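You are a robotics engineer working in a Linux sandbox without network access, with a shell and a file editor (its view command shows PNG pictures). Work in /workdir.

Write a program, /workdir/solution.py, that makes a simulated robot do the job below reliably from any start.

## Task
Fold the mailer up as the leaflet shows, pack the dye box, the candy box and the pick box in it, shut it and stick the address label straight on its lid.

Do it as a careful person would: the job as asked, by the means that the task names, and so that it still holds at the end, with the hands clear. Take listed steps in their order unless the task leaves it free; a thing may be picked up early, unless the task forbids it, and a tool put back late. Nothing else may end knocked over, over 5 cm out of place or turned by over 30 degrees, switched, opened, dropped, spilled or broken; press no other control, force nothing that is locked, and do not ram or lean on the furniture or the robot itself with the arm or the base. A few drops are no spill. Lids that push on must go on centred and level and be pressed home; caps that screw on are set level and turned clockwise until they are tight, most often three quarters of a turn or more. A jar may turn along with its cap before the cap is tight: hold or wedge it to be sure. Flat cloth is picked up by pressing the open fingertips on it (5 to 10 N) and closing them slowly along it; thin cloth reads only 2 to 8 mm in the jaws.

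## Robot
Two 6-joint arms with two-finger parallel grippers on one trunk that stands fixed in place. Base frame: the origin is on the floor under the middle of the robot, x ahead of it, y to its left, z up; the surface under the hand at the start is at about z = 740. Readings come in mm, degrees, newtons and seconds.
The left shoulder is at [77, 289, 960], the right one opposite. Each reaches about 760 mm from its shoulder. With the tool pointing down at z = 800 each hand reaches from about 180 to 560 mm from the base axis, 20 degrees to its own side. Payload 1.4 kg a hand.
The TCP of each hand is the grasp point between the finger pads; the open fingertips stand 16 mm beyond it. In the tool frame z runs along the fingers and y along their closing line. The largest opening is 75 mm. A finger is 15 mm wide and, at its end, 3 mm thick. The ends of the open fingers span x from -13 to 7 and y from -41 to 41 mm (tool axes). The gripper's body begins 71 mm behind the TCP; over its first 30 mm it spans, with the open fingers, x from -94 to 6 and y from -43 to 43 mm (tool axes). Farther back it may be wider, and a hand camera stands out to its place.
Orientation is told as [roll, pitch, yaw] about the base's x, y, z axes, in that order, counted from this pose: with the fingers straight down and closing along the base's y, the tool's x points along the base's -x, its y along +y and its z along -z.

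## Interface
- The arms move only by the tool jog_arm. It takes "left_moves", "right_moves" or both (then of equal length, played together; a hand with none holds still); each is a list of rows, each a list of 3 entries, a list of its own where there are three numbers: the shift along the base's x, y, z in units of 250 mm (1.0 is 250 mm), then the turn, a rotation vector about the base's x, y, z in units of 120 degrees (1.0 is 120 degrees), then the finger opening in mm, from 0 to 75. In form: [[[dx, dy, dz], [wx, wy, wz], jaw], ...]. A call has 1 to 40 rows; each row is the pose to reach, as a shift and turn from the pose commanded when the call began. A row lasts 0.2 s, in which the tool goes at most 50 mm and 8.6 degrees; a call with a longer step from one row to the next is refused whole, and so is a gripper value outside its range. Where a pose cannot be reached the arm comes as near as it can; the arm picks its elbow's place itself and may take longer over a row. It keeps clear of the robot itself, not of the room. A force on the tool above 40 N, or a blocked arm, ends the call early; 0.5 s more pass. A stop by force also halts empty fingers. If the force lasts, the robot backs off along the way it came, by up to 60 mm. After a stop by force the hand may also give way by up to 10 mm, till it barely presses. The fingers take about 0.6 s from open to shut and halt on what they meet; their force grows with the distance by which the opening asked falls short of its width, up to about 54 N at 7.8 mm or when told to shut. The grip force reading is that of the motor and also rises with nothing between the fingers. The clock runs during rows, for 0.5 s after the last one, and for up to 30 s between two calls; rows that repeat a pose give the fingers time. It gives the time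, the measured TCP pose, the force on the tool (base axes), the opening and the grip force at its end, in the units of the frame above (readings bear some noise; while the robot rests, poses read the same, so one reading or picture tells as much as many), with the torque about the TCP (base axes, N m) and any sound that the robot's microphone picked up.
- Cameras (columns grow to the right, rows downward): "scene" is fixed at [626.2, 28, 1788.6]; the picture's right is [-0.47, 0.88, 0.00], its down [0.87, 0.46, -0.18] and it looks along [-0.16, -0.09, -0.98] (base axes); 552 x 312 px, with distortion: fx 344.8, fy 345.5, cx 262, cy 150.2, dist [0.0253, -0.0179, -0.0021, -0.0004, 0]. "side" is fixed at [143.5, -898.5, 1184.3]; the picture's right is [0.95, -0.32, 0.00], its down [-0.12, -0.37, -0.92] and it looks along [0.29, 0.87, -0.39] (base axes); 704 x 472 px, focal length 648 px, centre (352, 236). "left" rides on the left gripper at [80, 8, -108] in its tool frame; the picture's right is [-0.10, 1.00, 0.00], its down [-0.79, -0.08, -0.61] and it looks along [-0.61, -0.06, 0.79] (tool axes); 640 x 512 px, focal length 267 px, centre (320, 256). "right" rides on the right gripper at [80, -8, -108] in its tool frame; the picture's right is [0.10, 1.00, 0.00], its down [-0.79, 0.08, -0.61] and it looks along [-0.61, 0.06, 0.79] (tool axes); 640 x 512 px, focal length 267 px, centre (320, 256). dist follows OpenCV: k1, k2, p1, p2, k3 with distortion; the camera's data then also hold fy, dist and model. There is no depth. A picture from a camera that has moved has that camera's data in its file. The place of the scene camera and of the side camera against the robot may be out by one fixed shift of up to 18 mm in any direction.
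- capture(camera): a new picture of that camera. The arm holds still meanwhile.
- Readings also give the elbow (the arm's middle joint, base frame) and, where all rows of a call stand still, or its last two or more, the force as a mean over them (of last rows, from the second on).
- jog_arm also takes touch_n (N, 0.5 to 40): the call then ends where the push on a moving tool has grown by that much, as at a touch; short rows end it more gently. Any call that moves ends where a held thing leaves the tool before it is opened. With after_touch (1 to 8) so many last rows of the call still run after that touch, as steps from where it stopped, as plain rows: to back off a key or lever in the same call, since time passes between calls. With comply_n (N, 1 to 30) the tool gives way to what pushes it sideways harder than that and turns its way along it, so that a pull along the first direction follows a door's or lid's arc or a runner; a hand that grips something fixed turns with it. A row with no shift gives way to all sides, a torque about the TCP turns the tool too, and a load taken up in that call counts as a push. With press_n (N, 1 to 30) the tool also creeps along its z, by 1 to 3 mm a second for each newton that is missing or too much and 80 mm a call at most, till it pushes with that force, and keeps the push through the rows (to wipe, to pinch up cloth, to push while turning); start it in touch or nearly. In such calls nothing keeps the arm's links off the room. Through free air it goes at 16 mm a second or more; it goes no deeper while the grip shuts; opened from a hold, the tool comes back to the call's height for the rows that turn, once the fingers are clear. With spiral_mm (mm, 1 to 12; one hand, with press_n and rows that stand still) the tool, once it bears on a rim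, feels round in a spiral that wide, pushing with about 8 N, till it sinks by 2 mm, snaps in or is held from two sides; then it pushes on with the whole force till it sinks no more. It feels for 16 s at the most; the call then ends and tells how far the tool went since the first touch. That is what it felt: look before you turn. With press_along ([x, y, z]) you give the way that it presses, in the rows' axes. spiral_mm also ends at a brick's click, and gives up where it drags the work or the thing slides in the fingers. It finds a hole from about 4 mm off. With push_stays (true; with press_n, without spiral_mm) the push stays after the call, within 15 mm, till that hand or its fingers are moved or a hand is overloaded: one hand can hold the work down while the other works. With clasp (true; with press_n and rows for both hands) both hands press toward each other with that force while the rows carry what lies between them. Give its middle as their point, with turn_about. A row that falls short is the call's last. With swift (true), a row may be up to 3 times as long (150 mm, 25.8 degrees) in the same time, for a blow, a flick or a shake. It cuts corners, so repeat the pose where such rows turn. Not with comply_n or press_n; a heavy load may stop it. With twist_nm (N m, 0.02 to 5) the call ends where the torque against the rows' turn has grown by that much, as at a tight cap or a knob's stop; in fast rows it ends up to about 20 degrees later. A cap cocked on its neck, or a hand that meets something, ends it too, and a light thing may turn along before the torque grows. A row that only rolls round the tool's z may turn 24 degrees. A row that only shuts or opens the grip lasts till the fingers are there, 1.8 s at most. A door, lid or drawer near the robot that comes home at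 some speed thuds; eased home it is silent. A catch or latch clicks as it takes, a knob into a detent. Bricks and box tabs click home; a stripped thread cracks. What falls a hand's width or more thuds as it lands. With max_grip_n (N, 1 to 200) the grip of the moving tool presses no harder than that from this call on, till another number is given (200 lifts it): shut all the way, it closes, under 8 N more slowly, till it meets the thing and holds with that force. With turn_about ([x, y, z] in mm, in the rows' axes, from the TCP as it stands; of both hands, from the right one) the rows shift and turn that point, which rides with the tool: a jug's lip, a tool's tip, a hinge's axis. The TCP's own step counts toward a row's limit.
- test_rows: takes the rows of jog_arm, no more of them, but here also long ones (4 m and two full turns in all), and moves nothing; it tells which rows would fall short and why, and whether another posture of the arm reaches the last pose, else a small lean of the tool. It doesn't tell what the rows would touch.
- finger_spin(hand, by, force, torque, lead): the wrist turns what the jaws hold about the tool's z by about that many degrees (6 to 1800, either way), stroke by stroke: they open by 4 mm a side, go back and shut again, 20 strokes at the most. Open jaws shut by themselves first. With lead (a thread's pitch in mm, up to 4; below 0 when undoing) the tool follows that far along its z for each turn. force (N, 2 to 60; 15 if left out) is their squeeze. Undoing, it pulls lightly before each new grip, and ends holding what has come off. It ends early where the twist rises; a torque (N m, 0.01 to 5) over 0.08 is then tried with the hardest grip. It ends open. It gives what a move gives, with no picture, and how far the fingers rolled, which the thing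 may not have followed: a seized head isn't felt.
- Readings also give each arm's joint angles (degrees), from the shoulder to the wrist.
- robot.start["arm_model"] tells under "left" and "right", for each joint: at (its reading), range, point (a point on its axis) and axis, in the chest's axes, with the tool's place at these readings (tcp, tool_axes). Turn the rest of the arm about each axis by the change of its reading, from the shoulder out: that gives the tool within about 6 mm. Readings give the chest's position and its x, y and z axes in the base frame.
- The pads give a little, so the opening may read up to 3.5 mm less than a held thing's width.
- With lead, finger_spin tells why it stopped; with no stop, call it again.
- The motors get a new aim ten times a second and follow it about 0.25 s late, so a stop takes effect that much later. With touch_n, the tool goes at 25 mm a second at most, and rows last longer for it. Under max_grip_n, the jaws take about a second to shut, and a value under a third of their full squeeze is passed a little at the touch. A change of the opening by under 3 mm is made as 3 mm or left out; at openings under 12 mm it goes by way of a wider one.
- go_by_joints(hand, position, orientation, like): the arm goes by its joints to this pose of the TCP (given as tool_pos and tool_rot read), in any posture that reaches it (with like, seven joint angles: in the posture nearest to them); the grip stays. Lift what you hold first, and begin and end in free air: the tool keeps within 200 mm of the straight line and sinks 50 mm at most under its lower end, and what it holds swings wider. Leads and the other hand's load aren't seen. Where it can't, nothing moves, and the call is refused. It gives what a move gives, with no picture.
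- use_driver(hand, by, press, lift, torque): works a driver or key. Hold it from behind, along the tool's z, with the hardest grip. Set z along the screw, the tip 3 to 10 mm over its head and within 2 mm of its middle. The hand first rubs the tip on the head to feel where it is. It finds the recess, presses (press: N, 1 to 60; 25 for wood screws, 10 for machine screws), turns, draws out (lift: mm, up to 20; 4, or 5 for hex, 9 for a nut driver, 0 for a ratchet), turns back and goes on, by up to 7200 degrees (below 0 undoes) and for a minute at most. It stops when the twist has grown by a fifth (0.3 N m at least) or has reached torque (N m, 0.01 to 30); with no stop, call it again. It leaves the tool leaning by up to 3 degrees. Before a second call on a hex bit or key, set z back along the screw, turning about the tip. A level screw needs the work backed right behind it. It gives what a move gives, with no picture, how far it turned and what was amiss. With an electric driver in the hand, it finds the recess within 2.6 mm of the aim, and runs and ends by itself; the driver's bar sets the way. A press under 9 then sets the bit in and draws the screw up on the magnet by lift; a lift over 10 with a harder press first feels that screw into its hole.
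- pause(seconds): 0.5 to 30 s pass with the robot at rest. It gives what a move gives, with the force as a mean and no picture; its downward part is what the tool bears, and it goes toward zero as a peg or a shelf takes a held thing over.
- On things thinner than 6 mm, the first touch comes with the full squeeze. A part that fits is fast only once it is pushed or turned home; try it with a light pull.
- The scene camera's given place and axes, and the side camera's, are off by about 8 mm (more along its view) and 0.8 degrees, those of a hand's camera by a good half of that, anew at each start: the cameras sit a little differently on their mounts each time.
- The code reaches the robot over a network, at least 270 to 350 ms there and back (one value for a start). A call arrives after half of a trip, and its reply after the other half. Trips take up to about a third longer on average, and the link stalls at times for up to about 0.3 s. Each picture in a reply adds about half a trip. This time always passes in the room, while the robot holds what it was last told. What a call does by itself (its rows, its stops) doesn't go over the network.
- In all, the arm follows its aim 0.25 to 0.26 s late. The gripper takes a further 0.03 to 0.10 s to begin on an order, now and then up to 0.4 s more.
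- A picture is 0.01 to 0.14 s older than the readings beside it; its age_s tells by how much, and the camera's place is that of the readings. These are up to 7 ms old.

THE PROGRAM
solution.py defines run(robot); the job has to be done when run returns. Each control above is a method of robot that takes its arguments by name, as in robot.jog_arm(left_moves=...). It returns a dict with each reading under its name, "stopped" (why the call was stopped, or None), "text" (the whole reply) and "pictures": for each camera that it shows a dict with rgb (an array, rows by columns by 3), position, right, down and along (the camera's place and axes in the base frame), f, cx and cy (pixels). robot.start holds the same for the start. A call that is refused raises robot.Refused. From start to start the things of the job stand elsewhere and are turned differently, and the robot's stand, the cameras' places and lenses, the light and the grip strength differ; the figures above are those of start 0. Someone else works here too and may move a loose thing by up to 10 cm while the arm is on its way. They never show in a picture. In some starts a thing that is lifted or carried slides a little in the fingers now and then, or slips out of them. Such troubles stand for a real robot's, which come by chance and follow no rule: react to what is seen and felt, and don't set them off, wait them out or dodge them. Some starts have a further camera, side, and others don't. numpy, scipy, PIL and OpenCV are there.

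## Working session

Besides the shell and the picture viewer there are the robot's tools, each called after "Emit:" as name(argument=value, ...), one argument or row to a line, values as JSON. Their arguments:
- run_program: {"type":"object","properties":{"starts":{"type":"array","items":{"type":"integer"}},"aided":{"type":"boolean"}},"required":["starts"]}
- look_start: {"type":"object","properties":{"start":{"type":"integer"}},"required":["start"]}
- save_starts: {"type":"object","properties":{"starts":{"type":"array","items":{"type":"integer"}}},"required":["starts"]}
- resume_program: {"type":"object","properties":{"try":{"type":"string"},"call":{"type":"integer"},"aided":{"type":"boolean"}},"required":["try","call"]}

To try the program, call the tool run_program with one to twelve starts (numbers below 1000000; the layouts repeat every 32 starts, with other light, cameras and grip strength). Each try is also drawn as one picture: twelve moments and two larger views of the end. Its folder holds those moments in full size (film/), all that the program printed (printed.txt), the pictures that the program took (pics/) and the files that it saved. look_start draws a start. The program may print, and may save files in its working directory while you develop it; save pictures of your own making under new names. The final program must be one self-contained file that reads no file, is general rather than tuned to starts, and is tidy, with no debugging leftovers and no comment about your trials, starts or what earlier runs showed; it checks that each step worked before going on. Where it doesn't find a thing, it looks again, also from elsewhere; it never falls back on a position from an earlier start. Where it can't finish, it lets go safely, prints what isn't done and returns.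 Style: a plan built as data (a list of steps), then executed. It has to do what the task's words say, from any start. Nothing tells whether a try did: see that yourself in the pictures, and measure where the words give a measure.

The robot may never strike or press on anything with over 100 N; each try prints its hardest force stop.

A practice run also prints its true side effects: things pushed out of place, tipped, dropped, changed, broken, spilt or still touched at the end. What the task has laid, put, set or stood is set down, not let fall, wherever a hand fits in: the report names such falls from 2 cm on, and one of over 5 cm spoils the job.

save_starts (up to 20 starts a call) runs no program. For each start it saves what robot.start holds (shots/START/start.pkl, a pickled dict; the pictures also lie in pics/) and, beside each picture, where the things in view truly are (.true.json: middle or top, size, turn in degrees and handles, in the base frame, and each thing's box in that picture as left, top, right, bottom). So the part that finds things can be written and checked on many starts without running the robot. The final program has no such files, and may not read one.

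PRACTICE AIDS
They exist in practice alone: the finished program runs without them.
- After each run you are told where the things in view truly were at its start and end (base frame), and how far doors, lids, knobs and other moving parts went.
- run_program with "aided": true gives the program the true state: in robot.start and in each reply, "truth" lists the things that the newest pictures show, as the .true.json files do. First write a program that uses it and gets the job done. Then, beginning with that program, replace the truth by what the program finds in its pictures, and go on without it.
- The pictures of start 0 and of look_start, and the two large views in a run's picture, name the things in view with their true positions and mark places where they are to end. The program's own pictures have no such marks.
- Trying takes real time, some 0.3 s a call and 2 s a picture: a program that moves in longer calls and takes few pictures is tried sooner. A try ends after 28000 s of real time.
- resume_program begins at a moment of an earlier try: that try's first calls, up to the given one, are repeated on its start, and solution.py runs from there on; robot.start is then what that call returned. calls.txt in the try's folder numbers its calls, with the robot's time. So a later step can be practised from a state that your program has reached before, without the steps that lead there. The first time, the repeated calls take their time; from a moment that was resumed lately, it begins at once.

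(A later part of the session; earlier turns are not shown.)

```bash
cd /workdir; cat src/c_mailer.py src/e_rig.py src/f_survey.py src/g_place.py
```

```text
# ---------------------------------------------------------------- the mailer

HALF = 1.4      # half the card's thickness; the hinges lie this high


def mirrored(outline):
    return [(-u, v) for u, v in outline[::-1]]


def both_halves(outline):
    return outline + mirrored(outline)


class Panel:
    """A piece of the blank, as it lies flat: its hinge, its outline and points along that outline."""

    def __init__(self, parent, hinge, axis, outline):
        self.parent, self.hinge, self.axis = parent, vec(*hinge, HALF), vec(*axis, 0)
        self.outline = vec(*[(u, v, HALF) for u, v in outline])
        points, tangents = [], []
        for start, end in zip(self.outline, np.roll(self.outline, -1, axis=0)):
            length = np.linalg.norm(end - start)
            count = max(1, int(length / 5))
            points += [start + (end - start) * (i + 0.5) / count for i in range(count)]
            tangents += [(end - start) / length] * count
        self.points, self.tangents = np.array(points), np.array(tangents)

    def contains(self, points):
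        (u0, v0, _), (u1, v1, _) = self.outline.T, np.roll(self.outline, -1, axis=0).T
        u, v = points[:, :1], points[:, 1:2]
        return (((v0 > v) != (v1 > v)) & (u < u0 + (u1 - u0) * (v - v0) / (v1 - v0 + 1e-9))).sum(axis=1) % 2 == 1


def cut_blank():
    ear = [(100, 61.5), (149.5, 61.5), (153.5, 65.5), (153.5, 110.5), (129, 124), (100, 126.5)]
    wing = [(92.5, 131.5), (104.6, 133.6), (114.7, 138.6), (124.8, 146.1), (134.9, 156.2), (152.8, 180.8),
            (152.8, 214.5), (92.5, 236.3)]
    panels = {
        "base": Panel(None, (0, 0), (1, 0), both_halves([(103.3, -59), (103.3, 59)])),
        "front wall": Panel("base", (0, -59), (-1, 0),
                            both_halves([(3, -118.6), (7.3, -121.2), (10.3, -128.5), (100, -128.5), (100, -59)])),
        "back wall": Panel("base", (0, 59), (1, 0), both_halves([(100, 59), (100, 129.2)])),
        "lid": Panel("back wall", (0, 129.2), (1, 0), both_halves([(92.5, 129.2), (92.5, 243.6)])),
        "tuck flap": Panel("lid", (0, 243.6), (1, 0),
                           both_halves([(88.7, 243.6), (88.7, 287), (86, 296), (79, 303.5), (70, 306.6)])),
    }
    for side, sign in (("right", 1), ("left", -1)):
        for name, parent, hinge, outline in (
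                ("outer wall", "base", 103.3, [(103.3, -59.2), (173.3, -59.2), (173.3, 59.2), (103.3, 59.2)]),
                ("wall top", side + " outer wall", 173.3, [(173.3, -56), (180.1, -55.7), (180.1, 55.7), (173.3, 56)]),
                ("inner wall", side + " wall top", 180.1, [(180.1, -55.7), (247.3, -53), (247.3, 53), (180.1, 55.7)]),
                ("back ear", "back wall", 100, ear),
                ("front ear", "front wall", 100, [(u, -v) for u, v in ear[::-1]]),
                ("lid wing", "lid", 92.5, wing)):
            outline = outline if sign > 0 else mirrored(outline)
            panels[f"{side} {name}"] = Panel(parent, (sign * hinge, 0), (0, -sign), outline)
    return panels


PANELS = cut_blank()


class Mailer(Frame):
    """The mailer: the place of its base's middle and the angle of each crease (0 flat, 90 folded)."""

    def __init__(self, x=0.0, y=0.0, yaw=-90.0):
        super().__init__(x, y, yaw)
        self.angles = dict.fromkeys(PANELS, 0.0)

    def changed(self, place=None, **angles):
        other = Mailer(*(place if place is not None else (self.x, self.y, self.yaw)))
        other.angles = {**self.angles, **angles}
        return other

    def poses(self):
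        """Turn and shift of each panel, from the flat blank to the base frame."""
        poses = {"base": (self.axes, self.origin)}
        for name, panel in PANELS.items():
            if panel.parent:
                turn, shift = poses[panel.parent]
                folded = turn @ rotation(panel.axis * self.angles[name])
                poses[name] = folded, shift + (turn - folded) @ panel.hinge
        return poses

    def polygons(self):
        return [PANELS[name].outline @ turn.T + shift for name, (turn, shift) in self.poses().items()]

    def surface(self):
        """Points on the edges and the faces of the panels."""
        return dense([(polygon - polygon.mean(axis=0)) * size + polygon.mean(axis=0) for polygon in self.polygons() for size in (1, 0.4)], 40)

    def first_hit(self, eye, points):
        """Where the rays from the eye first meet card: 1 is at the points, infinite is nowhere."""
        first = np.full(len(points), np.inf)
        for name, (turn, shift) in self.poses().items():
            start, rays = (eye - shift) @ turn, (points - eye) @ turn
            share = (HALF - start[2]) / (rays[:, 2] + 1e-9)
            hit = (share > 0) & (share < first) & PANELS[name].contains(start + share[:, None] * rays)
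            first[hit] = share[hit]
        return first

    def rim(self, eye, names):
        """Points on the panels' outlines, on the face that the eye sees, and the way out across the line of sight.

        Returns each point's panel, its place on the flat blank, its place in the room and that way.
        """
        poses, parts = self.poses(), []
        for name in names:
            panel, (turn, shift) = PANELS[name], poses[name]
            face = np.sign((eye - shift) @ turn[:, 2] - HALF)
            flat = panel.points + (0, 0, HALF * face)
            placed = flat @ turn.T + shift
            out = np.cross(panel.tangents @ turn.T, eye - placed) * face
            parts.append((np.full(len(flat), name), flat, placed, out / np.linalg.norm(out, axis=1, keepdims=True)))
        return [np.concatenate(column) for column in zip(*parts)]


def with_children(names):
    """The panels that move with these creases."""
    found = []
    for name, panel in PANELS.items():
        if name in names or panel.parent in found:
            found.append(name)
    return found


# ---------------------------------------------------------------- the robot and its cameras

REST = Spot((340, 0, 200))                  # in HOME
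HOME = Frame(330, 0)
CAMERA = vec(0, -80, 124)                   # from the fingertips of an unturned hand
SIGHT = vec(0, 0.24, -0.97)                 # through the middle of what the gripper leaves open


def arm_solids(hand):
    """The hand and its arm as convex sets of points."""
    position, axes, joints = hand.true_pose()
    ball = np.vstack([np.eye(3), -np.eye(3), corners((-1, 1), (-1, 1), (-1, 1)) / math.sqrt(3)])
    links = [np.vstack([joints[i] + ball * radius, joints[i + 1] + ball * radius]) for i, radius in ((1, 65), (2, 55), (3, 50))]
    return [part @ axes.T + position for part in gripper_parts(hand.opening)], links


def find_fingertips(views):
    """The pixels of the two open fingertips: the dark wedges that stay the same in all of a hand's pictures."""
    brightest = np.max([view.rgb[190:270, 200:440, 0] for view in views], axis=0).astype(np.float32)
    fine = cv2.resize(brightest, None, fx=4, fy=4, interpolation=cv2.INTER_CUBIC)
    dark = fine < (np.percentile(fine, 3) + np.median(fine[:40])) / 2
    tips = []
    for first in (0, 480):
        blobs, _ = ndimage.label(dark[:, first:first + 480])
        rows, columns = np.nonzero(blobs == np.bincount(blobs[-1], minlength=2)[1:].argmax() + 1)
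        if len(rows) < 2000 or rows.min() == 0:
            return None
        tips.append((first + columns[rows < rows.min() + 6].mean(), rows.min()))
    return (vec(*tips) - 1.5) / 4 + (200, 190)


def looking_at(target, turn, distance):
    """The spot from which the hand's camera has the target in plain view."""
    return Spot(vec(*target) - turn @ (SIGHT * distance + CAMERA), turn)


class Rig:
    """The robot: its two hands, its latest readings and its cameras."""

    def __init__(self, robot, mailer):
        self.robot, self.last, self.mailer, self.clutter = robot, robot.start, mailer, np.zeros((0, 3))
        self.left, self.right = self.hands = Hand(self, "left", mailer), Hand(self, "right", mailer)

    def obstacles(self, hand):
        """Points on what a hand may run into: the mailer, the other hand, what stands on the table and the robot's foot."""
        gripper, links = arm_solids(hand.other)
        return np.vstack([self.mailer.surface(), *gripper, dense(gripper[-3:], 40), links[-1], self.clutter, FOOT])

    def call(self, control, **arguments):
        try:
            reply = getattr(self.robot, control)(**arguments)
        except self.robot.Refused as refusal:
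            raise Trouble(f"{control} was refused: {refusal}") from refusal
        self.last = reply if "left_tool_pos" in reply else self.last
        return reply

    def shoot(self, hand=None):
        """A picture from a hand's camera or the scene camera, with the robot itself left out."""
        name = hand.name if hand else "scene"
        view = View(self.call("capture", camera=name)["pictures"][name])
        if hand:
            view.side, view.wood, view.angles, view.given = hand.side, hand.wood, hand.angles(), copy.copy(view)
            view.position, view.axes = hand.calibration.camera_pose(view)
        for each in self.hands:
            gripper, links = arm_solids(each)
            if each is hand:
                view.hide(gripper[:-1], 14)
            else:
                view.hide(gripper + links, 10)
        return view

    def calibrate(self, views, blank):
        """Finds how the arms truly stand, and the blank's place, from the hands' pictures of the flat blank."""
        shots = {1: [], -1: []}
        for view in views:
            fitted, information, count = align(view, blank)
            if count > 90:
                covariance = 1.6 * np.linalg.inv(information + 1e-4 * np.eye(6)) + np.diag([0.6] * 3 + [0.08] * 3) ** 2
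                shots[view.side].append((view, fitted, np.linalg.cholesky(np.linalg.inv(covariance)).T))
        if min(map(len, shots.values())) < 4:
            raise Trouble("the hands' cameras do not see enough of the blank")
        tips = {side: find_fingertips([view for view in views if view.side == side]) for side in shots}

        def misfit(values):
            errors, turn = [], rz(values[38])
            for side, own in zip(shots, values[:36].reshape(2, 18)):
                arm = Calibration(side, Calibration.USUAL + own * Calibration.SPREAD)
                if tips[side] is not None:
                    errors.append((arm.fingertip_pixels(shots[side][0][0]) - tips[side]).ravel() / 0.6)
                for view, fitted, weight in shots[side]:
                    position, axes = arm.camera_pose(view)
                    position = blank.origin + turn.T @ (position - blank.origin - vec(*values[36:38], 0))
                    errors.append(weight @ np.r_[position - fitted.position, rotation_vector(turn.T @ axes @ fitted.axes.T)])
            return np.concatenate(errors)

        values, prior = np.zeros(39), np.diag([1.0] * 36 + [0.0] * 3)
        for scale in (100, 6, 2, 2):
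            errors = misfit(values)
            slopes = np.array([(misfit(values + step) - errors) / 0.01 for step in np.eye(39) * 0.01]).T
            weighted = slopes.T / np.sqrt(1 + (errors / scale) ** 2)
            values -= np.linalg.solve(weighted @ slopes + prior, weighted @ errors + prior @ values)
        for hand, own in zip(self.hands, values[:36].reshape(2, 18)):
            hand.calibration = Calibration(hand.side, Calibration.USUAL + own * Calibration.SPREAD)
            for view in views:
                if view.side == hand.side:
                    view.position, view.axes = hand.calibration.camera_pose(view)
        blank.put(Frame(blank.x + values[36], blank.y + values[37], blank.yaw + values[38]))


# ---------------------------------------------------------------- the job's state, and looking

TOUR = ((-30, 10, 15, 310), (0, 0, 30, 290), (0, 0, 0, 240), (0, 30, 0, 290), (45, 15, 5, 350), (60, 0, 25, 300),
        (90, 0, 0, 240), (90, 45, 0, 290), (125, 22, 12, 320))      # yaw, lean out, lean back, distance
OVERVIEWS = (((300, 240, 0), 28), ((330, -20, 0), 0))               # target in HOME, lean back
ABOVE = Spot((60, 30, 150), rx(8))
OVER_FRONT = Spot((140, 5, 170), ry(20) @ rz(90))
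BEFORE = Spot((60, -110, 170), rx(30))
BESIDE = Spot((175, 10, 255), ry(52) @ rz(90))
ASIDE = Spot((205, 10, 245), ry(42) @ rz(90))
INTO = Spot((10, -58, 150), ry(10) @ rz(90))


def facing(hand, place):
    """A frame at a place whose v axis points away from the hand's shoulder."""
    return Frame(place.x, place.y, math.degrees(math.atan2(place.y - 300 * hand.side, place.x - 60)) - 90)


class Job:
    """The robot and all that it knows of the table."""

    def __init__(self, robot):
        self.mailer = Mailer()
        self.rig = Rig(robot, self.mailer)
        self.boxes, self.packed, self.label, self.table = {}, [], None, None
        self.folded = None      # the folded mailer, at the place where it is to be packed
        self.keeper = None      # the hand that keeps the back wall up

    def picture(self, hand, spot, frame=None):
        """A picture from a spot, or from a safer one near it."""
        obstacles = self.rig.obstacles(hand)
        with hand.working_in(frame or self.mailer):
            shift = min(corners((0, 30, 60), (0, -30, 30, 60), (0, -20, 30)),
                        key=lambda shift: hand.risk(hand.pose(spot.shifted(*shift)), spot.jaw, obstacles) + np.abs(shift).sum() / 2)
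            with suppress(OutOfReach):
                hand.travel(spot.shifted(*shift), rest=2)
        return self.rig.shoot(hand)

    def picture_of(self, hand, place, height, distance):
        """A picture of something on the table, from as steeply above as the hand gets."""
        frame = Frame(place.x, place.y, np.clip(facing(hand, place).yaw, -130, -50))
        spot = max((looking_at((0, 0, height), rx(back), distance).opened(75) for back in (-10, 0, 12, 24, 36, 48)),
                   key=lambda spot: min(hand.leeway([spot], frame), 12) + spot.turn[2, 2])
        return self.picture(hand, spot, frame)

    def look(self, hand, spot, spans=None, frame=None):
        """Finds the mailer's place anew, and the angles of the creases in spans (least and most for each)."""
        views = []
        for shift, back, least in (((0, 0, 0), 0, 0.6), ((20, -50, 45), 10, 0.45), ((50, 10, 90), 0, 0.33)):
            views.append(self.picture(hand, replace(spot.shifted(*shift), turn=rx(back) @ spot.turn), frame))
            if self.recognise(views, spans, least) or len(views) > 1 and self.recognise(views[-1:], spans, 0.65):
                return
        raise Trouble("the mailer is not to be found")

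    def recognise(self, views, spans, least):
        """Takes the mailer as the pictures show it, if they show at least this share of its outline. Tells whether they do."""
        seen, share = locate(views, self.mailer, spans or {})
        if share < 0.4:
            seen, share = max((seen, share), locate(views, self.mailer, spans or {}, far=True), key=lambda result: result[1])
        if share > least:
            self.mailer.put(seen)
            self.mailer.angles = seen.angles
        return share > least

    def angle(self, crease):
        return self.mailer.angles[crease]


def rest(hand, jaw=None):
    """Takes the hand up and out to its own side."""
    with hand.working_in(HOME), suppress(OutOfReach):
        spot = REST.opened(hand.jaw if jaw is None else jaw)
        if np.linalg.norm(hand.spot().tip - spot.tip) > 15 or spot.jaw != hand.jaw:
            hand.travel(spot)


def survey(job):
    """Finds the blank, calibrates the arms on it from all round, and finds the other things."""
    rig, views = job.rig, []
    for hand in rig.hands:
        rest(hand, 75)
        views += [job.picture(hand, looking_at(target, rx(back), 370).opened(75), HOME) for target, back in OVERVIEWS]
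        rest(hand)
    middle = find_blank(views + [rig.shoot()])[0].to_base((0, 50, 0))
    centre = Frame(np.clip(middle[0], 370, 470), np.clip(middle[1], -120, 60))
    for hand in rig.hands:
        spots = [looking_at((50, 0, 0), rx(back) @ ry(out) @ rz(yaw), distance).opened(75) for yaw, out, back, distance in TOUR]
        views += [job.picture(hand, spot, centre) for spot in spots if hand.leeway([spot], centre) > 1]
        rest(hand)
    blank, score = find_blank(views)
    if score < 0.5:
        raise Trouble("the blank is not to be found")
    rig.calibrate(views, blank)
    job.mailer.put(blank)
    for hand in rig.hands:
        own = [view for view in views if view.side == hand.side]
        hand.wood = wood_colour(own, blank)
        for view in own:
            view.wood = hand.wood
    chart = Chart((TRUNK - 20, 850), (blank.y - 480, blank.y + 480))
    for place in (Frame(550, 0), Frame(300, 0), None):
        job.boxes, job.label = {name: find_box(views, name, chart) for name in BOXES}, find_label(views, chart)
        if job.label and all(job.boxes.values()):
            break
        if not place:
            raise Trouble("the boxes and the label are not all to be found")
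        for hand in rig.hands:
            views += [job.picture_of(hand, Frame(place.x, blank.y + y * hand.side), 0, 300) for y in (200, 350)]
            rest(hand)
    job.table = Table(views, blank, job.boxes, job.label)
    rig.clutter = job.table.clutter()


# ---------------------------------------------------------------- choosing places

LOCAL = Frame(0, 0, 0)
SLAB = vec(174, TABLE + 120)    # the arms keep off the robot's foot up to this edge: x and z


def clearance(beside, above):
    """The least distance from a block, of points that are so far beside it and above it; negative within it."""
    return (np.hypot(np.maximum(beside, 0), np.maximum(above, 0)) + np.minimum(np.maximum(beside, above), 0)).min()


class Demand:
    """What some work asks of a place: that the hands reach its spots, and room for them and for what they work on."""

    def __init__(self, job, spots, body, foot, avoid=None, obstacles=None):
        self.table, self.body, self.obstacles = job.table, body, obstacles
        self.avoid = avoid or job.table.clear_of([box_outline(*box) for box in job.boxes.items()])
        self.poses = [(hand.side, *hand.pose(spot, LOCAL)) for hand, spot in spots]
        hands = np.vstack([np.vstack(gripper_parts(spot.jaw)) @ axes.T + position - LOCAL.origin
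                           for (_, spot), (_, position, axes) in zip(spots, self.poses)])
        self.hands = hands[hands[:, 2] < max(150, hands[:, 2].min() + 1)]
        self.low = np.vstack([points[points[:, 2] < BOX_HEIGHT + 20] for points in (body, hands)])
        self.foot = np.vstack([foot, *(hand.mirror @ spot.tip for hand, spot in spots if spot.tip[2] < 6)])

    def margins(self, place):
        """How much there is to spare, in degrees of the joints' ranges or in units of 4 mm."""
        axes, shift, table = place.axes, vec(place.x, place.y, 0), self.table
        reach = min(leeway(side, axes @ position + shift, axes @ turn) for side, position, turn in self.poses)
        body, hands, low, foot = map(place.to_base, (self.body, self.hands, self.low, self.foot))
        lengths = (clearance(table.room(hands), self.hands[:, 2] - CLUTTER), table.room(body).min() + 8,
                   clearance(self.avoid(low), self.low[:, 2] - BOX_HEIGHT) + 8, table.inset(foot).min() + 8,
                   table.inset(body).min() + 110, clearance(*(hands[:, ::2] - SLAB).T))
        if self.obstacles is not None:
            lengths += (min(gap(self.obstacles, side, axes @ position + shift, axes @ turn, 70) for side, position, turn in self.poses),)
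        return np.r_[reach, vec(*lengths) / 4]

    def allows(self, place):
        """Whether the hands get to their spots at all."""
        reach, things, _, _, _, _, slab, *card = self.margins(place)
        return min(reach - 2, things + 5, slab, *card) > 0

    def cost(self, place):
        margins = self.margins(place)
        return float((np.maximum(0, 8 - margins) ** 2 + 40 * np.maximum(0, 2 - margins)).sum())


def mailer_demand(job, spots, mailer=None, avoid=None):
    body = dense((mailer or job.mailer).changed((0, 0, 0)).polygons()) - LOCAL.origin
    return Demand(job, spots, body[body[:, 2] < CLUTTER + 10], rectangle(200, 90, shift=14), avoid)


def best_station(job, demand, near):
    """The best place for the mailer, facing the robot and not needlessly far from a given one."""
    def score(values):
        place = Frame(*values)
        return -demand.cost(place) - (place.distance(near) / 60) ** 2 - ((place.yaw + 90) / 8) ** 2

    grid = corners(job.table.front + np.arange(50, 300, 25), range(-150, 151, 30), range(-126, -53, 12))
    return Frame(*climb(score, max(grid, key=score), (12, 15, 6))[0])


def blend(keys, step=15):
    """Places along a way through these (x, y, yaw), about so many mm or a third as many degrees apart."""
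    legs = [np.linspace(a, b, 2 + int(np.abs((b - a) * (1, 1, 3)).max() / step))[1:] for a, b in zip(keys, keys[1:])]
    return np.vstack(legs)


def route(job, goal):
    """A way for the flat blank to a place, turning about its middle where there is most room."""
    middle, mailer = vec(0, 63, 0), job.mailer
    outline = (dense([panel.outline for panel in PANELS.values()], 25) - middle) @ (1, 1j, 0)
    start, end = mailer.to_base(middle)[:2], goal.to_base(middle)[:2]
    short = wrap(goal.yaw - mailer.yaw)

    def cost(way):
        points = (way[:, :2] @ (1, 1j))[:, None] + np.exp(1j * np.radians(way[:, 2:])) * outline
        points = np.dstack([points.real, points.imag])
        tight = np.maximum(0, 25 - job.table.room(points).min(axis=1))
        overhang = np.maximum(0, -20 - job.table.inset(points).min(axis=1))
        return tight.max() ** 2 + (tight ** 2).sum() / 20 + overhang.max() ** 2 / 100 + 3 * len(way)

    vias = [(start + end) / 2, *(end + corners(range(-120, 41, 20), range(-150, 151, 30)))]
    ways = [blend([vec(*start, mailer.yaw), vec(*via, mailer.yaw + share * turn),
                   vec(*via, mailer.yaw + (1 - share) * turn), vec(*end, mailer.yaw + turn)])
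            for turn in (short, short - math.copysign(360, short)) if abs(turn) < 230 for via in vias for share in (0, 0.25, 0.5)]
    return [Frame(*(way[:2] - (rz(way[2]) @ middle)[:2]), wrap(way[2])) for way in min(ways, key=cost)]


def carry(job, hand, spot, way):
    """Takes the mailer along a way by the hold that the hand has on it."""
    if way:
        goals = [hand.command(spot.shifted(z=3), place) for place in [job.mailer] + way]
        job.mailer.put(way[-1])
        hand.follow(goals + [hand.command(spot)], speed=80, spin=25, rest=1)


def straight_way(start, goal):
    return [Frame(*values) for values in blend([vec(start.x, start.y, start.yaw), vec(goal.x, goal.y, goal.yaw)], 30)]


def way_to_station(job, spots):
    """The way to a better place for the work at these spots; empty if the present one will do."""
    demand = mailer_demand(job, spots)
    goal = best_station(job, demand, job.mailer)
    return [] if demand.cost(job.mailer) < demand.cost(goal) + 6 else straight_way(job.mailer, goal)
```

```bash
cd /workdir; cat src/j_pack.py src/k_shut.py
```

```text
# ---------------------------------------------------------------- the boxes

PACKING_LEAN = 27      # this keeps the hand clear of the front wall and the wrist clear of the lid


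def box_grip(name, lean, flip=0, offset=0):
    """The open fingers round a box, in the box's frame."""
    return Spot(rz(flip) @ (offset, 0, 3.5), rz(flip) @ ry(lean) @ rz(90), BOXES[name][1] + 20).raised()


def packing_grip(name, flip=0):
    return box_grip(name, PACKING_LEAN, flip, 4)


def box_demand(job, hand, name, grip, avoid, mailer=None):
    outline, card = dense([rectangle(*BOXES[name])], 30), (mailer or job.mailer).surface()
    standing = card[card[:, 2] > TABLE + 30]
    return Demand(job, done_by(hand, [grip, grip.shifted(z=70)]), outline, outline * 1.3, avoid, standing if len(standing) else None)


def others(job, name):
    return [box_outline(other, place) for other, place in job.boxes.items() if other != name]


def nearest_hand(job, place):
    return job.rig.left if place.y > 0 else job.rig.right


def look_for_box(job, hand, name):
    """Finds a box anew from close by, or else from farther up."""
    last = job.boxes[name]
    for distance, radius in ((230, 130), (340, 260)):
        view = job.picture_of(hand, last, 0, distance)
        view.hide(job.mailer.polygons() if job.angle("back wall") > 45 else [], 2)
        place = find_box([view], name, Chart.around(last, radius, 2.5))
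        if place:
            job.boxes[name] = place
            if place.distance(last) < 60:
                return
            return look_for_box(job, hand, name)
    raise Trouble(f"the {name} is not to be found")


def box_way(hand, grip, here, goal):
    """Places from here to a goal, turning the way round that the wrist allows, and the joints' least leeway on it."""
    short = wrap(goal.yaw - here.yaw)
    ways = [[Frame(*values) for values in np.linspace((here.x, here.y, here.yaw), (goal.x, goal.y, here.yaw + turn), 10)]
            for turn in (short, short - math.copysign(360, short))]
    return max(((way, min(2, *(hand.leeway([grip], place) for place in way))) for way in ways), key=lambda choice: choice[1])


def holds_box(hand, name):
    return abs(hand.opening - BOXES[name][1] + 1) < 5


def take_box(job, hand, name, grip):
    """Grips a box, unless it has gone from its place meanwhile. Returns the hold, in the box's frame, or None."""
    place = job.boxes[name]
    with hand.working_in(place):
        hand.travel(grip.shifted(z=80), rest=1)
        view = job.rig.shoot(hand)
        if view.cover([box_outline(name, place) + (0, 0, BOX_HEIGHT)], (0.3 - bare(view)) * view.open) < 0:
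            return None
        miss = hand.miss(grip.shifted(z=22), 120)
        hand.go(grip.shifted(*miss), speed=40, rest=1)
        hand.go(replace(grip, grip=0).shifted(*miss), rest=6, max_grip_n=24)
        if holds_box(hand, name):
            return replace(grip, tip=hand.spot().tip, grip=0)
        hand.grip(grip.jaw, max_grip_n=200)
        hand.go(grip.shifted(z=80), speed=100)


def set_box_down(job, hand, name, hold, floor=0):
    """Lowers a box to its place in the hand's frame and lets go. Tells whether the fingers still had it there."""
    if holds_box(hand, name):
        miss = hand.miss(hold.shifted(z=floor + 10))
        hand.go(hold.shifted(*miss).shifted(z=floor).pressing(2), speed=20, rest=1)
    came = holds_box(hand, name)
    job.boxes[name] = Frame(*hand.true_pose()[0][:2], hand.frame.yaw)
    hand.grip(BOXES[name][1] + 12, max_grip_n=200)
    hand.go(hold.opened(hand.jaw).shifted(z=floor / 2 + 40).backed(65), speed=100)
    return came


def held_box(hand, name, hold, slid=0, swung=0):
    """The corners of a box in the fingers, if it has slid along their pads and swung between them by so much."""
    (length, width), spot = BOXES[name], hand.spot()
    block = corners((-length / 2, length / 2), (-width / 2, width / 2), (0, BOX_HEIGHT)) - hold.tip + (slid, 0, -5)
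    return hand.frame.to_base((((block @ ry(swung).T + (0, 0, 5)) @ hold.turn @ spot.turn.T) + spot.tip) @ hand.mirror)


def sits_well(view, hand, name, hold):
    """Whether a box is still in the fingers as it was taken, and by how much it has swung between them."""
    worth = np.where(box_colour(view, name), view.open, -view.open * bare(view))

    def score(values):
        points = held_box(hand, name, hold, *values)
        return view.cover([points[cv2.convexHull(view.project(points).astype(np.float32), returnPoints=False).ravel()]], worth)

    slid, swung = climb(score, max(corners(range(-32, 33, 8), range(-75, 76, 15)), key=score), (4, 8))[0]
    return abs(slid) < 9 and abs(swung) < 16, swung


def move_box(job, hand, name, grip, goal):
    """Picks a box up and sets it down elsewhere on the table. Tells whether it came along."""
    way, hold = box_way(hand, grip, job.boxes[name], goal)[0], take_box(job, hand, name, grip)
    if not hold:
        return False
    hand.follow([hand.command(hold.shifted(z=28), place) for place in way], speed=120)
    with hand.working_in(goal):
        return set_box_down(job, hand, name, hold)


def taking_demands(job, hand, name):
    """Grips by which a box may be picked up, each with what it asks."""
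    near = job.table.clear_of(others(job, name))
    return [(grip, box_demand(job, hand, name, grip, near)) for lean in range(-40, 41, 10) for flip in (0, 180)
            for grip in [box_grip(name, lean, flip)]]


def drag_box(job, hand, name):
    """Draws a box that the hand cannot take to a handier place, with the fingertips pressed on its top."""
    here, outline = job.boxes[name], dense([rectangle(*BOXES[name])], 30)
    demands = [demand for _, demand in taking_demands(job, hand, name)]
    near, card = job.table.clear_of(others(job, name)), job.table.clear_of(job.mailer.polygons())

    def cost(goal):
        swept = np.vstack([place.to_base(outline) for place in straight_way(here, goal)])
        tight = np.maximum(0, (12 - near(swept).min(), 12 - job.table.room(swept).min(), -job.table.inset(swept).min(), -card(swept).min() / 2))
        return min(demand.cost(goal) for demand in demands) + 10 * tight.sum() + goal.distance(here) / 5

    goal = min((Frame(here.x + x, here.y + y, here.yaw) for x, y in corners(range(-135, 136, 30), range(-135, 136, 30))), key=cost)
    frame = facing(hand, here)
    shift = frame.to_local(goal.origin) @ hand.mirror
    spots = [Spot((0, 0, BOX_HEIGHT + 1), rx(lean) @ rz(yaw), 20).raised() for lean in range(-30, 46, 5) for yaw in (0, 45, -45)]
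    spot = min(spots, key=lambda spot: Demand(job, done_by(hand, [spot, spot.shifted(*shift), spot.shifted(z=40)]), outline, outline, near).cost(frame)
               + 9 * (3 - np.trace(spot.turn)))
    with hand.working_in(frame):
        hand.travel(spot.shifted(z=70))
        hand.go(spot.shifted(z=14), rest=1)
        height = hand.settle(spot.pressing(5))
        hand.go(spot.pressing(5).shifted(*shift).shifted(z=height), speed=40, rest=1)
        hand.go(spot.shifted(*shift).shifted(z=70), speed=80)
    job.boxes[name] = goal


def packing_demands(job, hand, name):
    """What each of the two grips asks by which a box can go straight into the mailer."""
    near = job.table.clear_of(others(job, name))
    mailer = job.mailer if job.angle("back wall") > 45 else job.folded
    return {flip: box_demand(job, hand, name, packing_grip(name, flip), near, mailer) for flip in (0, 180)}


def best_parking(job, hand, name, area):
    """A grip on a box and a place for it outside an area, from where it can be packed; None if it cannot be taken."""
    here, near, outside = job.boxes[name], job.table.clear_of(others(job, name)), job.table.clear_of(area)
    takes = sorted(((demand.cost(here) + 20 * (1 - grip.turn[2, 2]), grip, demand) for grip, demand in taking_demands(job, hand, name)
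                    if demand.allows(here)), key=lambda take: take[0])
    if not takes:
        return None
    packing, outline, options = packing_demands(job, hand, name), dense([rectangle(*BOXES[name])], 30), []
    for x, y in corners(np.arange(job.table.front + 35, 700, 15), hand.side * np.arange(60, 520, 15)):
        rooms = job.table.room(np.linspace((here.x, here.y), (x, y), 12))
        crossing = rooms.min()
        for place in [Frame(x, y, yaw) for yaw in range(0, 180, 30) if crossing > min(25, rooms[0] - 3) and outside(vec((x, y))) > 15]:
            points = place.to_base(outline)
            spare = min(outside(points).min() + 10, near(points).min() - 8, job.table.room(points).min(), job.table.inset(points).min())
            if spare > 5:
                cost = min(demand.cost(place) for demand in packing.values())
                options.append((cost + max(0, 30 - spare) ** 2 / 8 + max(0, 60 - crossing) ** 2 / 20 + place.distance(here) / 40, place))
    if not options:
        raise Trouble(f"there is no room for the {name}")
    choices = [(cost + taking + demand.cost(turned), grip, turned) for cost, place in sorted(options, key=lambda option: option[0])[:80]
               for taking, grip, demand in takes[:8] for turned in (place, Frame(place.x, place.y, place.yaw + 180))]
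    return min(sorted(choices, key=lambda choice: choice[0])[:100],
               key=lambda choice: choice[0] - 10 * box_way(hand, choice[1], here, choice[2])[1])[1:]


def park_box(job, name, area):
    """Sees to it that a box lies outside an area and ready to be packed. Returns the hand for it and whether it was moved."""
    hand, outside, parked = nearest_hand(job, job.boxes[name]), job.table.clear_of(area), False
    rest(hand.other)
    for _ in range(8):
        look_for_box(job, hand, name)
        place = job.boxes[name]
        ready = max(demand.margins(place).min() for demand in packing_demands(job, hand, name).values()) > 1.5
        if parked or ready and outside(dense([box_outline(name, place)])).min() > 0:
            return hand, parked
        choice = best_parking(job, hand, name, area)
        if choice:
            parked = move_box(job, hand, name, *choice)
        else:
            drag_box(job, hand, name)
    raise Trouble(f"the {name} cannot be set aside")


def plan_places(job, spots):
    """Chooses the place for packing. Returns polygons that cover the mailer and the low hands at all places on the way there."""
    free, rig = job.table.clear_of([]), job.rig
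    stages = [(spots, {}), (front_wall_work(rig.right), {}), (ear_work(job), {"front wall": 90}),
              (roll_work(rig.left), rolled(rig.right)), (closing_work(job), rolled(rig.left))]
    area, mailer = [], job.mailer
    for work, angles in stages:
        demand = mailer_demand(job, work, mailer.changed(**angles), free)
        place = best_station(job, demand, mailer)
        for each in [mailer] + (route(job, place) if work is spots else straight_way(mailer, place)):
            mailer = mailer.changed((each.x, each.y, each.yaw), **angles)
            area += mailer.polygons()
        area += [place.to_base(rectangle(24, 24) + point) for point in demand.low]
    job.folded = mailer
    return area


def park_boxes(job, area):
    def distance(name):
        place = job.boxes[name]
        return math.hypot(place.x - 60, abs(place.y) - 300)

    for name in sorted(job.boxes, key=distance):
        park_box(job, name, area)
    for hand in job.rig.hands:
        rest(hand)


def put_in_mailer(job, hand, name):
    """Sets a box down in the middle of the mailer, on those already there. If it slips in the fingers, it goes back."""
    demands, here = packing_demands(job, hand, name), job.boxes[name]
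    flip = min(demands, key=lambda each: demands[each].cost(here))
    hold = take_box(job, hand, name, packing_grip(name, flip))
    if not hold:
        return
    with hand.working_in(here):
        hand.go(hold.shifted(z=100), speed=80)
    for _ in range(2):
        expected = job.mailer.place()
        with hand.working_in(Frame(*expected.to_base((0, -2, 0))[:2], expected.yaw + 90 * hand.side - flip)):
            hand.travel(hold.shifted(z=55).backed(65), 150, rest=1)
            view = job.rig.shoot(hand)
            fast, swung = sits_well(view, hand, name, hold) if holds_box(hand, name) else (True, 0)
            view.hide([held_box(hand, name, hold)], 8)
            if not fast:
                break
            if not job.recognise([view], {}, 0.45) or job.mailer.distance(expected) < 12:
                hand.go(hold.shifted(z=85), speed=80)
                set_box_down(job, hand, name, hold, 2 * HALF + BOX_HEIGHT * len(job.packed))
                return
    with hand.working_in(here):
        hand.travel(hold.shifted(z=100), 150)
        hand.go(hold.shifted(u=np.clip(swung, -30, 30), z=50), speed=80)
        set_box_down(job, hand, name, hold)


def look_into_mailer(job, hand, name):
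    """How many square mm of a box's colour show within the mailer, and how many stick out over its front wall."""
    view, chart = job.picture(hand, INTO), Chart.around(job.mailer, 180, 2.0)
    colour = ndimage.binary_opening(chart.lay(view, box_colour(view, name) * view.open, LID_HINGE[2]) > 0.5, np.ones((2, 2)))
    return [4 * int((colour & (chart.draw([job.mailer.to_base(area)]) > 0)).sum())
            for area in (rectangle(190, 116), rectangle(150, 36, shift=-81))]


def push_box_in(hand):
    """Pushes a box that has come to lie on the front wall back, so that it slides into the mailer."""
    spots = [Spot((0, v, z), rx(PACKING_LEAN), 16) for v, z in ((-120, 120), (-120, 77), (-46, 77), (-38, 62), (-46, 120))]
    hand.travel(spots[0])
    hand.go(*spots[1:], speed=40)


def pack_box(job, name):
    hand, near = nearest_hand(job, job.boxes[name]), job.mailer.distance(job.boxes[name]) < 200
    for _ in range(8):
        rest(hand.other)
        job.look(hand, BEFORE)
        inside, over = look_into_mailer(job, hand, name) if near else (0, 0)
        if over > 150:
            push_box_in(hand)
        elif inside > 400:
            job.packed.append(name)
            del job.boxes[name]
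            return
        elif not bring_mailer(job):
            rest(hand)
            hand, parked = park_box(job, name, [job.mailer.to_base(rectangle(300, 170))])
            if parked:
                job.look(hand, BEFORE)
            put_in_mailer(job, hand, name)
            near = True
    raise Trouble(f"the {name} does not get into the mailer")


def packing_work(job):
    return [(hand, Spot((0, -8, height), rx(PACKING_LEAN), 60)) for hand in job.rig.hands for height in (20, 100)]


# ---------------------------------------------------------------- shutting the lid

LID_HINGE = vec(0, 59, 71.6)
LID_LENGTH = 114.4
AGAINST_FRONT = Spot((0, -63, 30), rx(32) @ ry(35) @ rz(90))


def wing_push(angle, lid=59.0, radius=40):
    """One finger behind the standing lid, the other against the back of a wing."""
    across = np.interp(angle, (0, 90, 150), (3.4, 2, HALF))
    u, v = vec(92.5, lid) + radius * polar(-angle) + across * polar(90 - angle)
    jaw = max(0, lid + HALF + np.interp(angle, (100, 135), (12, 0)) - v)
    return Spot((u, v, 138), ry(68) @ rz(90), jaw, (-np.interp(angle, (0, 90, 160), (0, 5, 3)), 0, 0), -1)


def flap_hold(flap, lid, jaw=0):
    """The fingers on both faces of the tuck flap. Both angles count from upright, toward the robot."""
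    return Spot(LID_HINGE + (45, 0, 0) + rx(lid) @ (0, 0, LID_LENGTH) + rx(flap) @ (0, 0, 36), rx(flap) @ ry(45) @ rz(90), jaw)


def flap_push(angle, lid, above=0):
    """One finger behind the lid, the other on top of the folded flap."""
    point = rx(angle) @ (0, HALF, 44)
    jaw = HALF + np.interp(angle, (60, 110), (8, 0)) - point[1]
    tip = LID_HINGE + (25, 0, 0) + rx(lid) @ (point + (0, 0, LID_LENGTH + above + 2.5))
    return Spot(tip, rx(lid) @ ry(25) @ rz(90), jaw, (0, 0, -np.interp(angle, (50, 100, 150), (0, 9, 7))), -1)


def tucking(lid, flap, back, radius, force=0, spare=0, above=0):
    """One finger on the lid so far from the flap's crease, the other on the flap, which they keep folded."""
    along = polar(lid + 90)
    crease = LID_HINGE[1:] + LID_LENGTH * along
    on_flap = crease + radius * polar(lid + flap + 90) + HALF * polar(lid + flap)
    span = crease - back * along + (HALF + spare) * polar(lid) - on_flap
    turn = rx(math.degrees(math.atan2(span[1], span[0]))) @ ry(12 + 13 * max(0, 1 - lid / 40)) @ rz(90)
    return Spot((10, *(on_flap + above * along)), turn, np.hypot(*span), (0, 0, -force), -1)


def on_lid(lid, v, force, back):
    return Spot((10, v, 74 + (59 - v) * math.tan(math.radians(90 - lid))), rx(back) @ ry(12) @ rz(90), 72, (0, 0, -force), 1)


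def closing_work(job):
    left, right = job.rig.hands
    each = [ON_FRONT, wing_push(-12, radius=80), wing_push(-22), wing_push(158)]
    shutting = [flap_hold(0, 0).backed(60), flap_hold(78, -20), flap_push(60, 0, 25), tucking(0, 90, 0, 44, above=20),
                tucking(67, 112, 43, 36)]
    return packing_work(job) + done_by(left, each + [AGAINST_FRONT]) + done_by(right, each + shutting) + labelling_work(job)


def lid_lean(job):
    return job.angle("lid") + job.angle("back wall") - 90


@contextmanager
def held_by_front(hand):
    """The hand holds the mailer by its front wall meanwhile."""
    take_wall(hand, ON_FRONT, 85)
    yield
    release_wall(hand)


def look_from_front(job, hand, spans=None):
    rest(hand.other)
    job.look(hand, BEFORE, {"lid": (-15, 25), **(spans or {})})


def fold_wing(job, hand):
    """Bends a wing of the lid well beyond upright, so that it stays standing."""
    crease = f"{hand.name} lid wing"
    for _ in range(5):
        look_from_front(job, hand.other, {crease: (-15, 110)})
        angle = job.angle(crease)
        if angle > 76:
            return
        if bring_mailer(job):
            continue
        with held_by_front(hand.other):
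            job.look(hand, BESIDE, {"lid": (-15, 25)})
            lid = 59 - 66.4 * math.tan(math.radians(lid_lean(job)))
            hand.travel(wing_push(angle - 12, lid, 85))
            hand.go(wing_push(angle - 22, lid), speed=80, rest=1)
            hand.go(*[wing_push(turned, lid) for turned in np.linspace(angle - 10, 90, 8)], speed=40, rest=1)
            hand.go(*[wing_push(turned, lid) for turned in np.linspace(100, 160, 7)], speed=30, rest=8)
            hand.go(*[wing_push(turned, lid) for turned in np.linspace(160, 70, 7)], wing_push(60, lid, 70), speed=50, rest=1)
            hand.nudge((0, 0, 60), speed=120)
            job.mailer.angles[crease] = 88
            rest(hand)
    raise Trouble(f"the {crease} does not stay folded")


def fold_flap(job):
    hand = job.rig.right
    look_from_front(job, hand.other)
    with held_by_front(hand.other):
        for _ in range(5):
            job.look(hand, BESIDE, {"lid": (-15, 25), "tuck flap": (-15, 110)})
            lid, flap = lid_lean(job), job.angle("tuck flap")
            if flap > 78:
                rest(hand)
                return
            if flap < 45:
                around = flap_hold(lid + flap, lid, 44)
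                hand.travel(around.backed(70))
                hand.go(around, speed=80, rest=1)
                hand.pinch(flap_hold(lid + flap, lid))
                hand.go(*[flap_hold(*angles) for angles in np.linspace((lid + flap, lid), (78, lid - 20), 8)], rest=8)
                hand.go(*[flap_hold(*angles) for angles in np.linspace((78, lid - 20), (52, 0), 4)])
                hand.grip(30)
                hand.go(flap_hold(52, 0, 30).backed(70))
                job.mailer.angles["tuck flap"] = 58
            else:
                hand.travel(flap_push(flap, lid, 50))
                hand.go(flap_push(flap, lid, 25))
                hand.go(*[flap_push(turned, lid) for turned in np.linspace(flap, 150, 10)], speed=30, rest=6)
                hand.go(*[flap_push(turned, lid) for turned in np.linspace(150, 70, 7)], flap_push(70, lid, 40), speed=60)
                job.mailer.angles["tuck flap"] = 84
        raise Trouble("the tuck flap does not stay folded")


def tuck_in(job, hand):
    """Brings the lid down with its flap held folded, so that the flap goes in behind the front wall."""
    first, flap = lid_lean(job), min(90, job.angle("tuck flap"))

    def lowering(start, end):
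        return [tucking(lid, 113, 20 + 0.35 * lid, 44 - 0.1 * lid, 5) for lid in np.linspace(start, end, 5)]

    hand.travel(tucking(first, flap, 0, 44, spare=10, above=50))
    hand.go(tucking(first, flap, 0, 44, spare=10, above=15))
    hand.go(tucking(first, flap + 10, 10, 44, 3, 8), tucking(first, 108, 17, 44, 5, 4), tucking(first, 113, 20, 44, 5), speed=30, rest=2)
    if first < 25:
        hand.other.travel(AGAINST_FRONT.backed(50))
        hand.other.go(AGAINST_FRONT, speed=60, rest=1)
        hand.go(*lowering(first, 34), speed=40, rest=1)
        job.mailer.angles["lid"] = first = 34
        hand.other.go(*[AGAINST_FRONT.shifted(*shift) for shift in ((0, -28, -10), (90, -28, -10), (160, -20, 50))], speed=120)
        rest(hand.other)
    hand.go(*lowering(first, 55), speed=40, rest=1)
    hand.go(*[tucking(lid, 112, 20 + 0.35 * lid, 44 - 0.12 * lid, 5) for lid in (61, 67)], speed=30, rest=1)
    hand.go(on_lid(68, -5, 5, 15), speed=30, rest=1)
    hand.go(on_lid(80, -10, 5, 5), on_lid(90, -12, 14, 0), speed=30, rest=3)
    hand.nudge((0, 0, 60), speed=120)
    job.mailer.angles.update({"lid": 90, "tuck flap": 90})


def shut_lid(job):
    hand = job.rig.right
    for _ in range(4):
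        look_from_front(job, hand.other, {"lid": (-15, 95)})
        rest(hand.other)
        job.look(hand, ASIDE, {"lid": (-15, 95), "tuck flap": (50, 110)})
        if job.angle("lid") > 85:
            return
        tuck_in(job, hand)
    raise Trouble("the lid does not stay shut")
```

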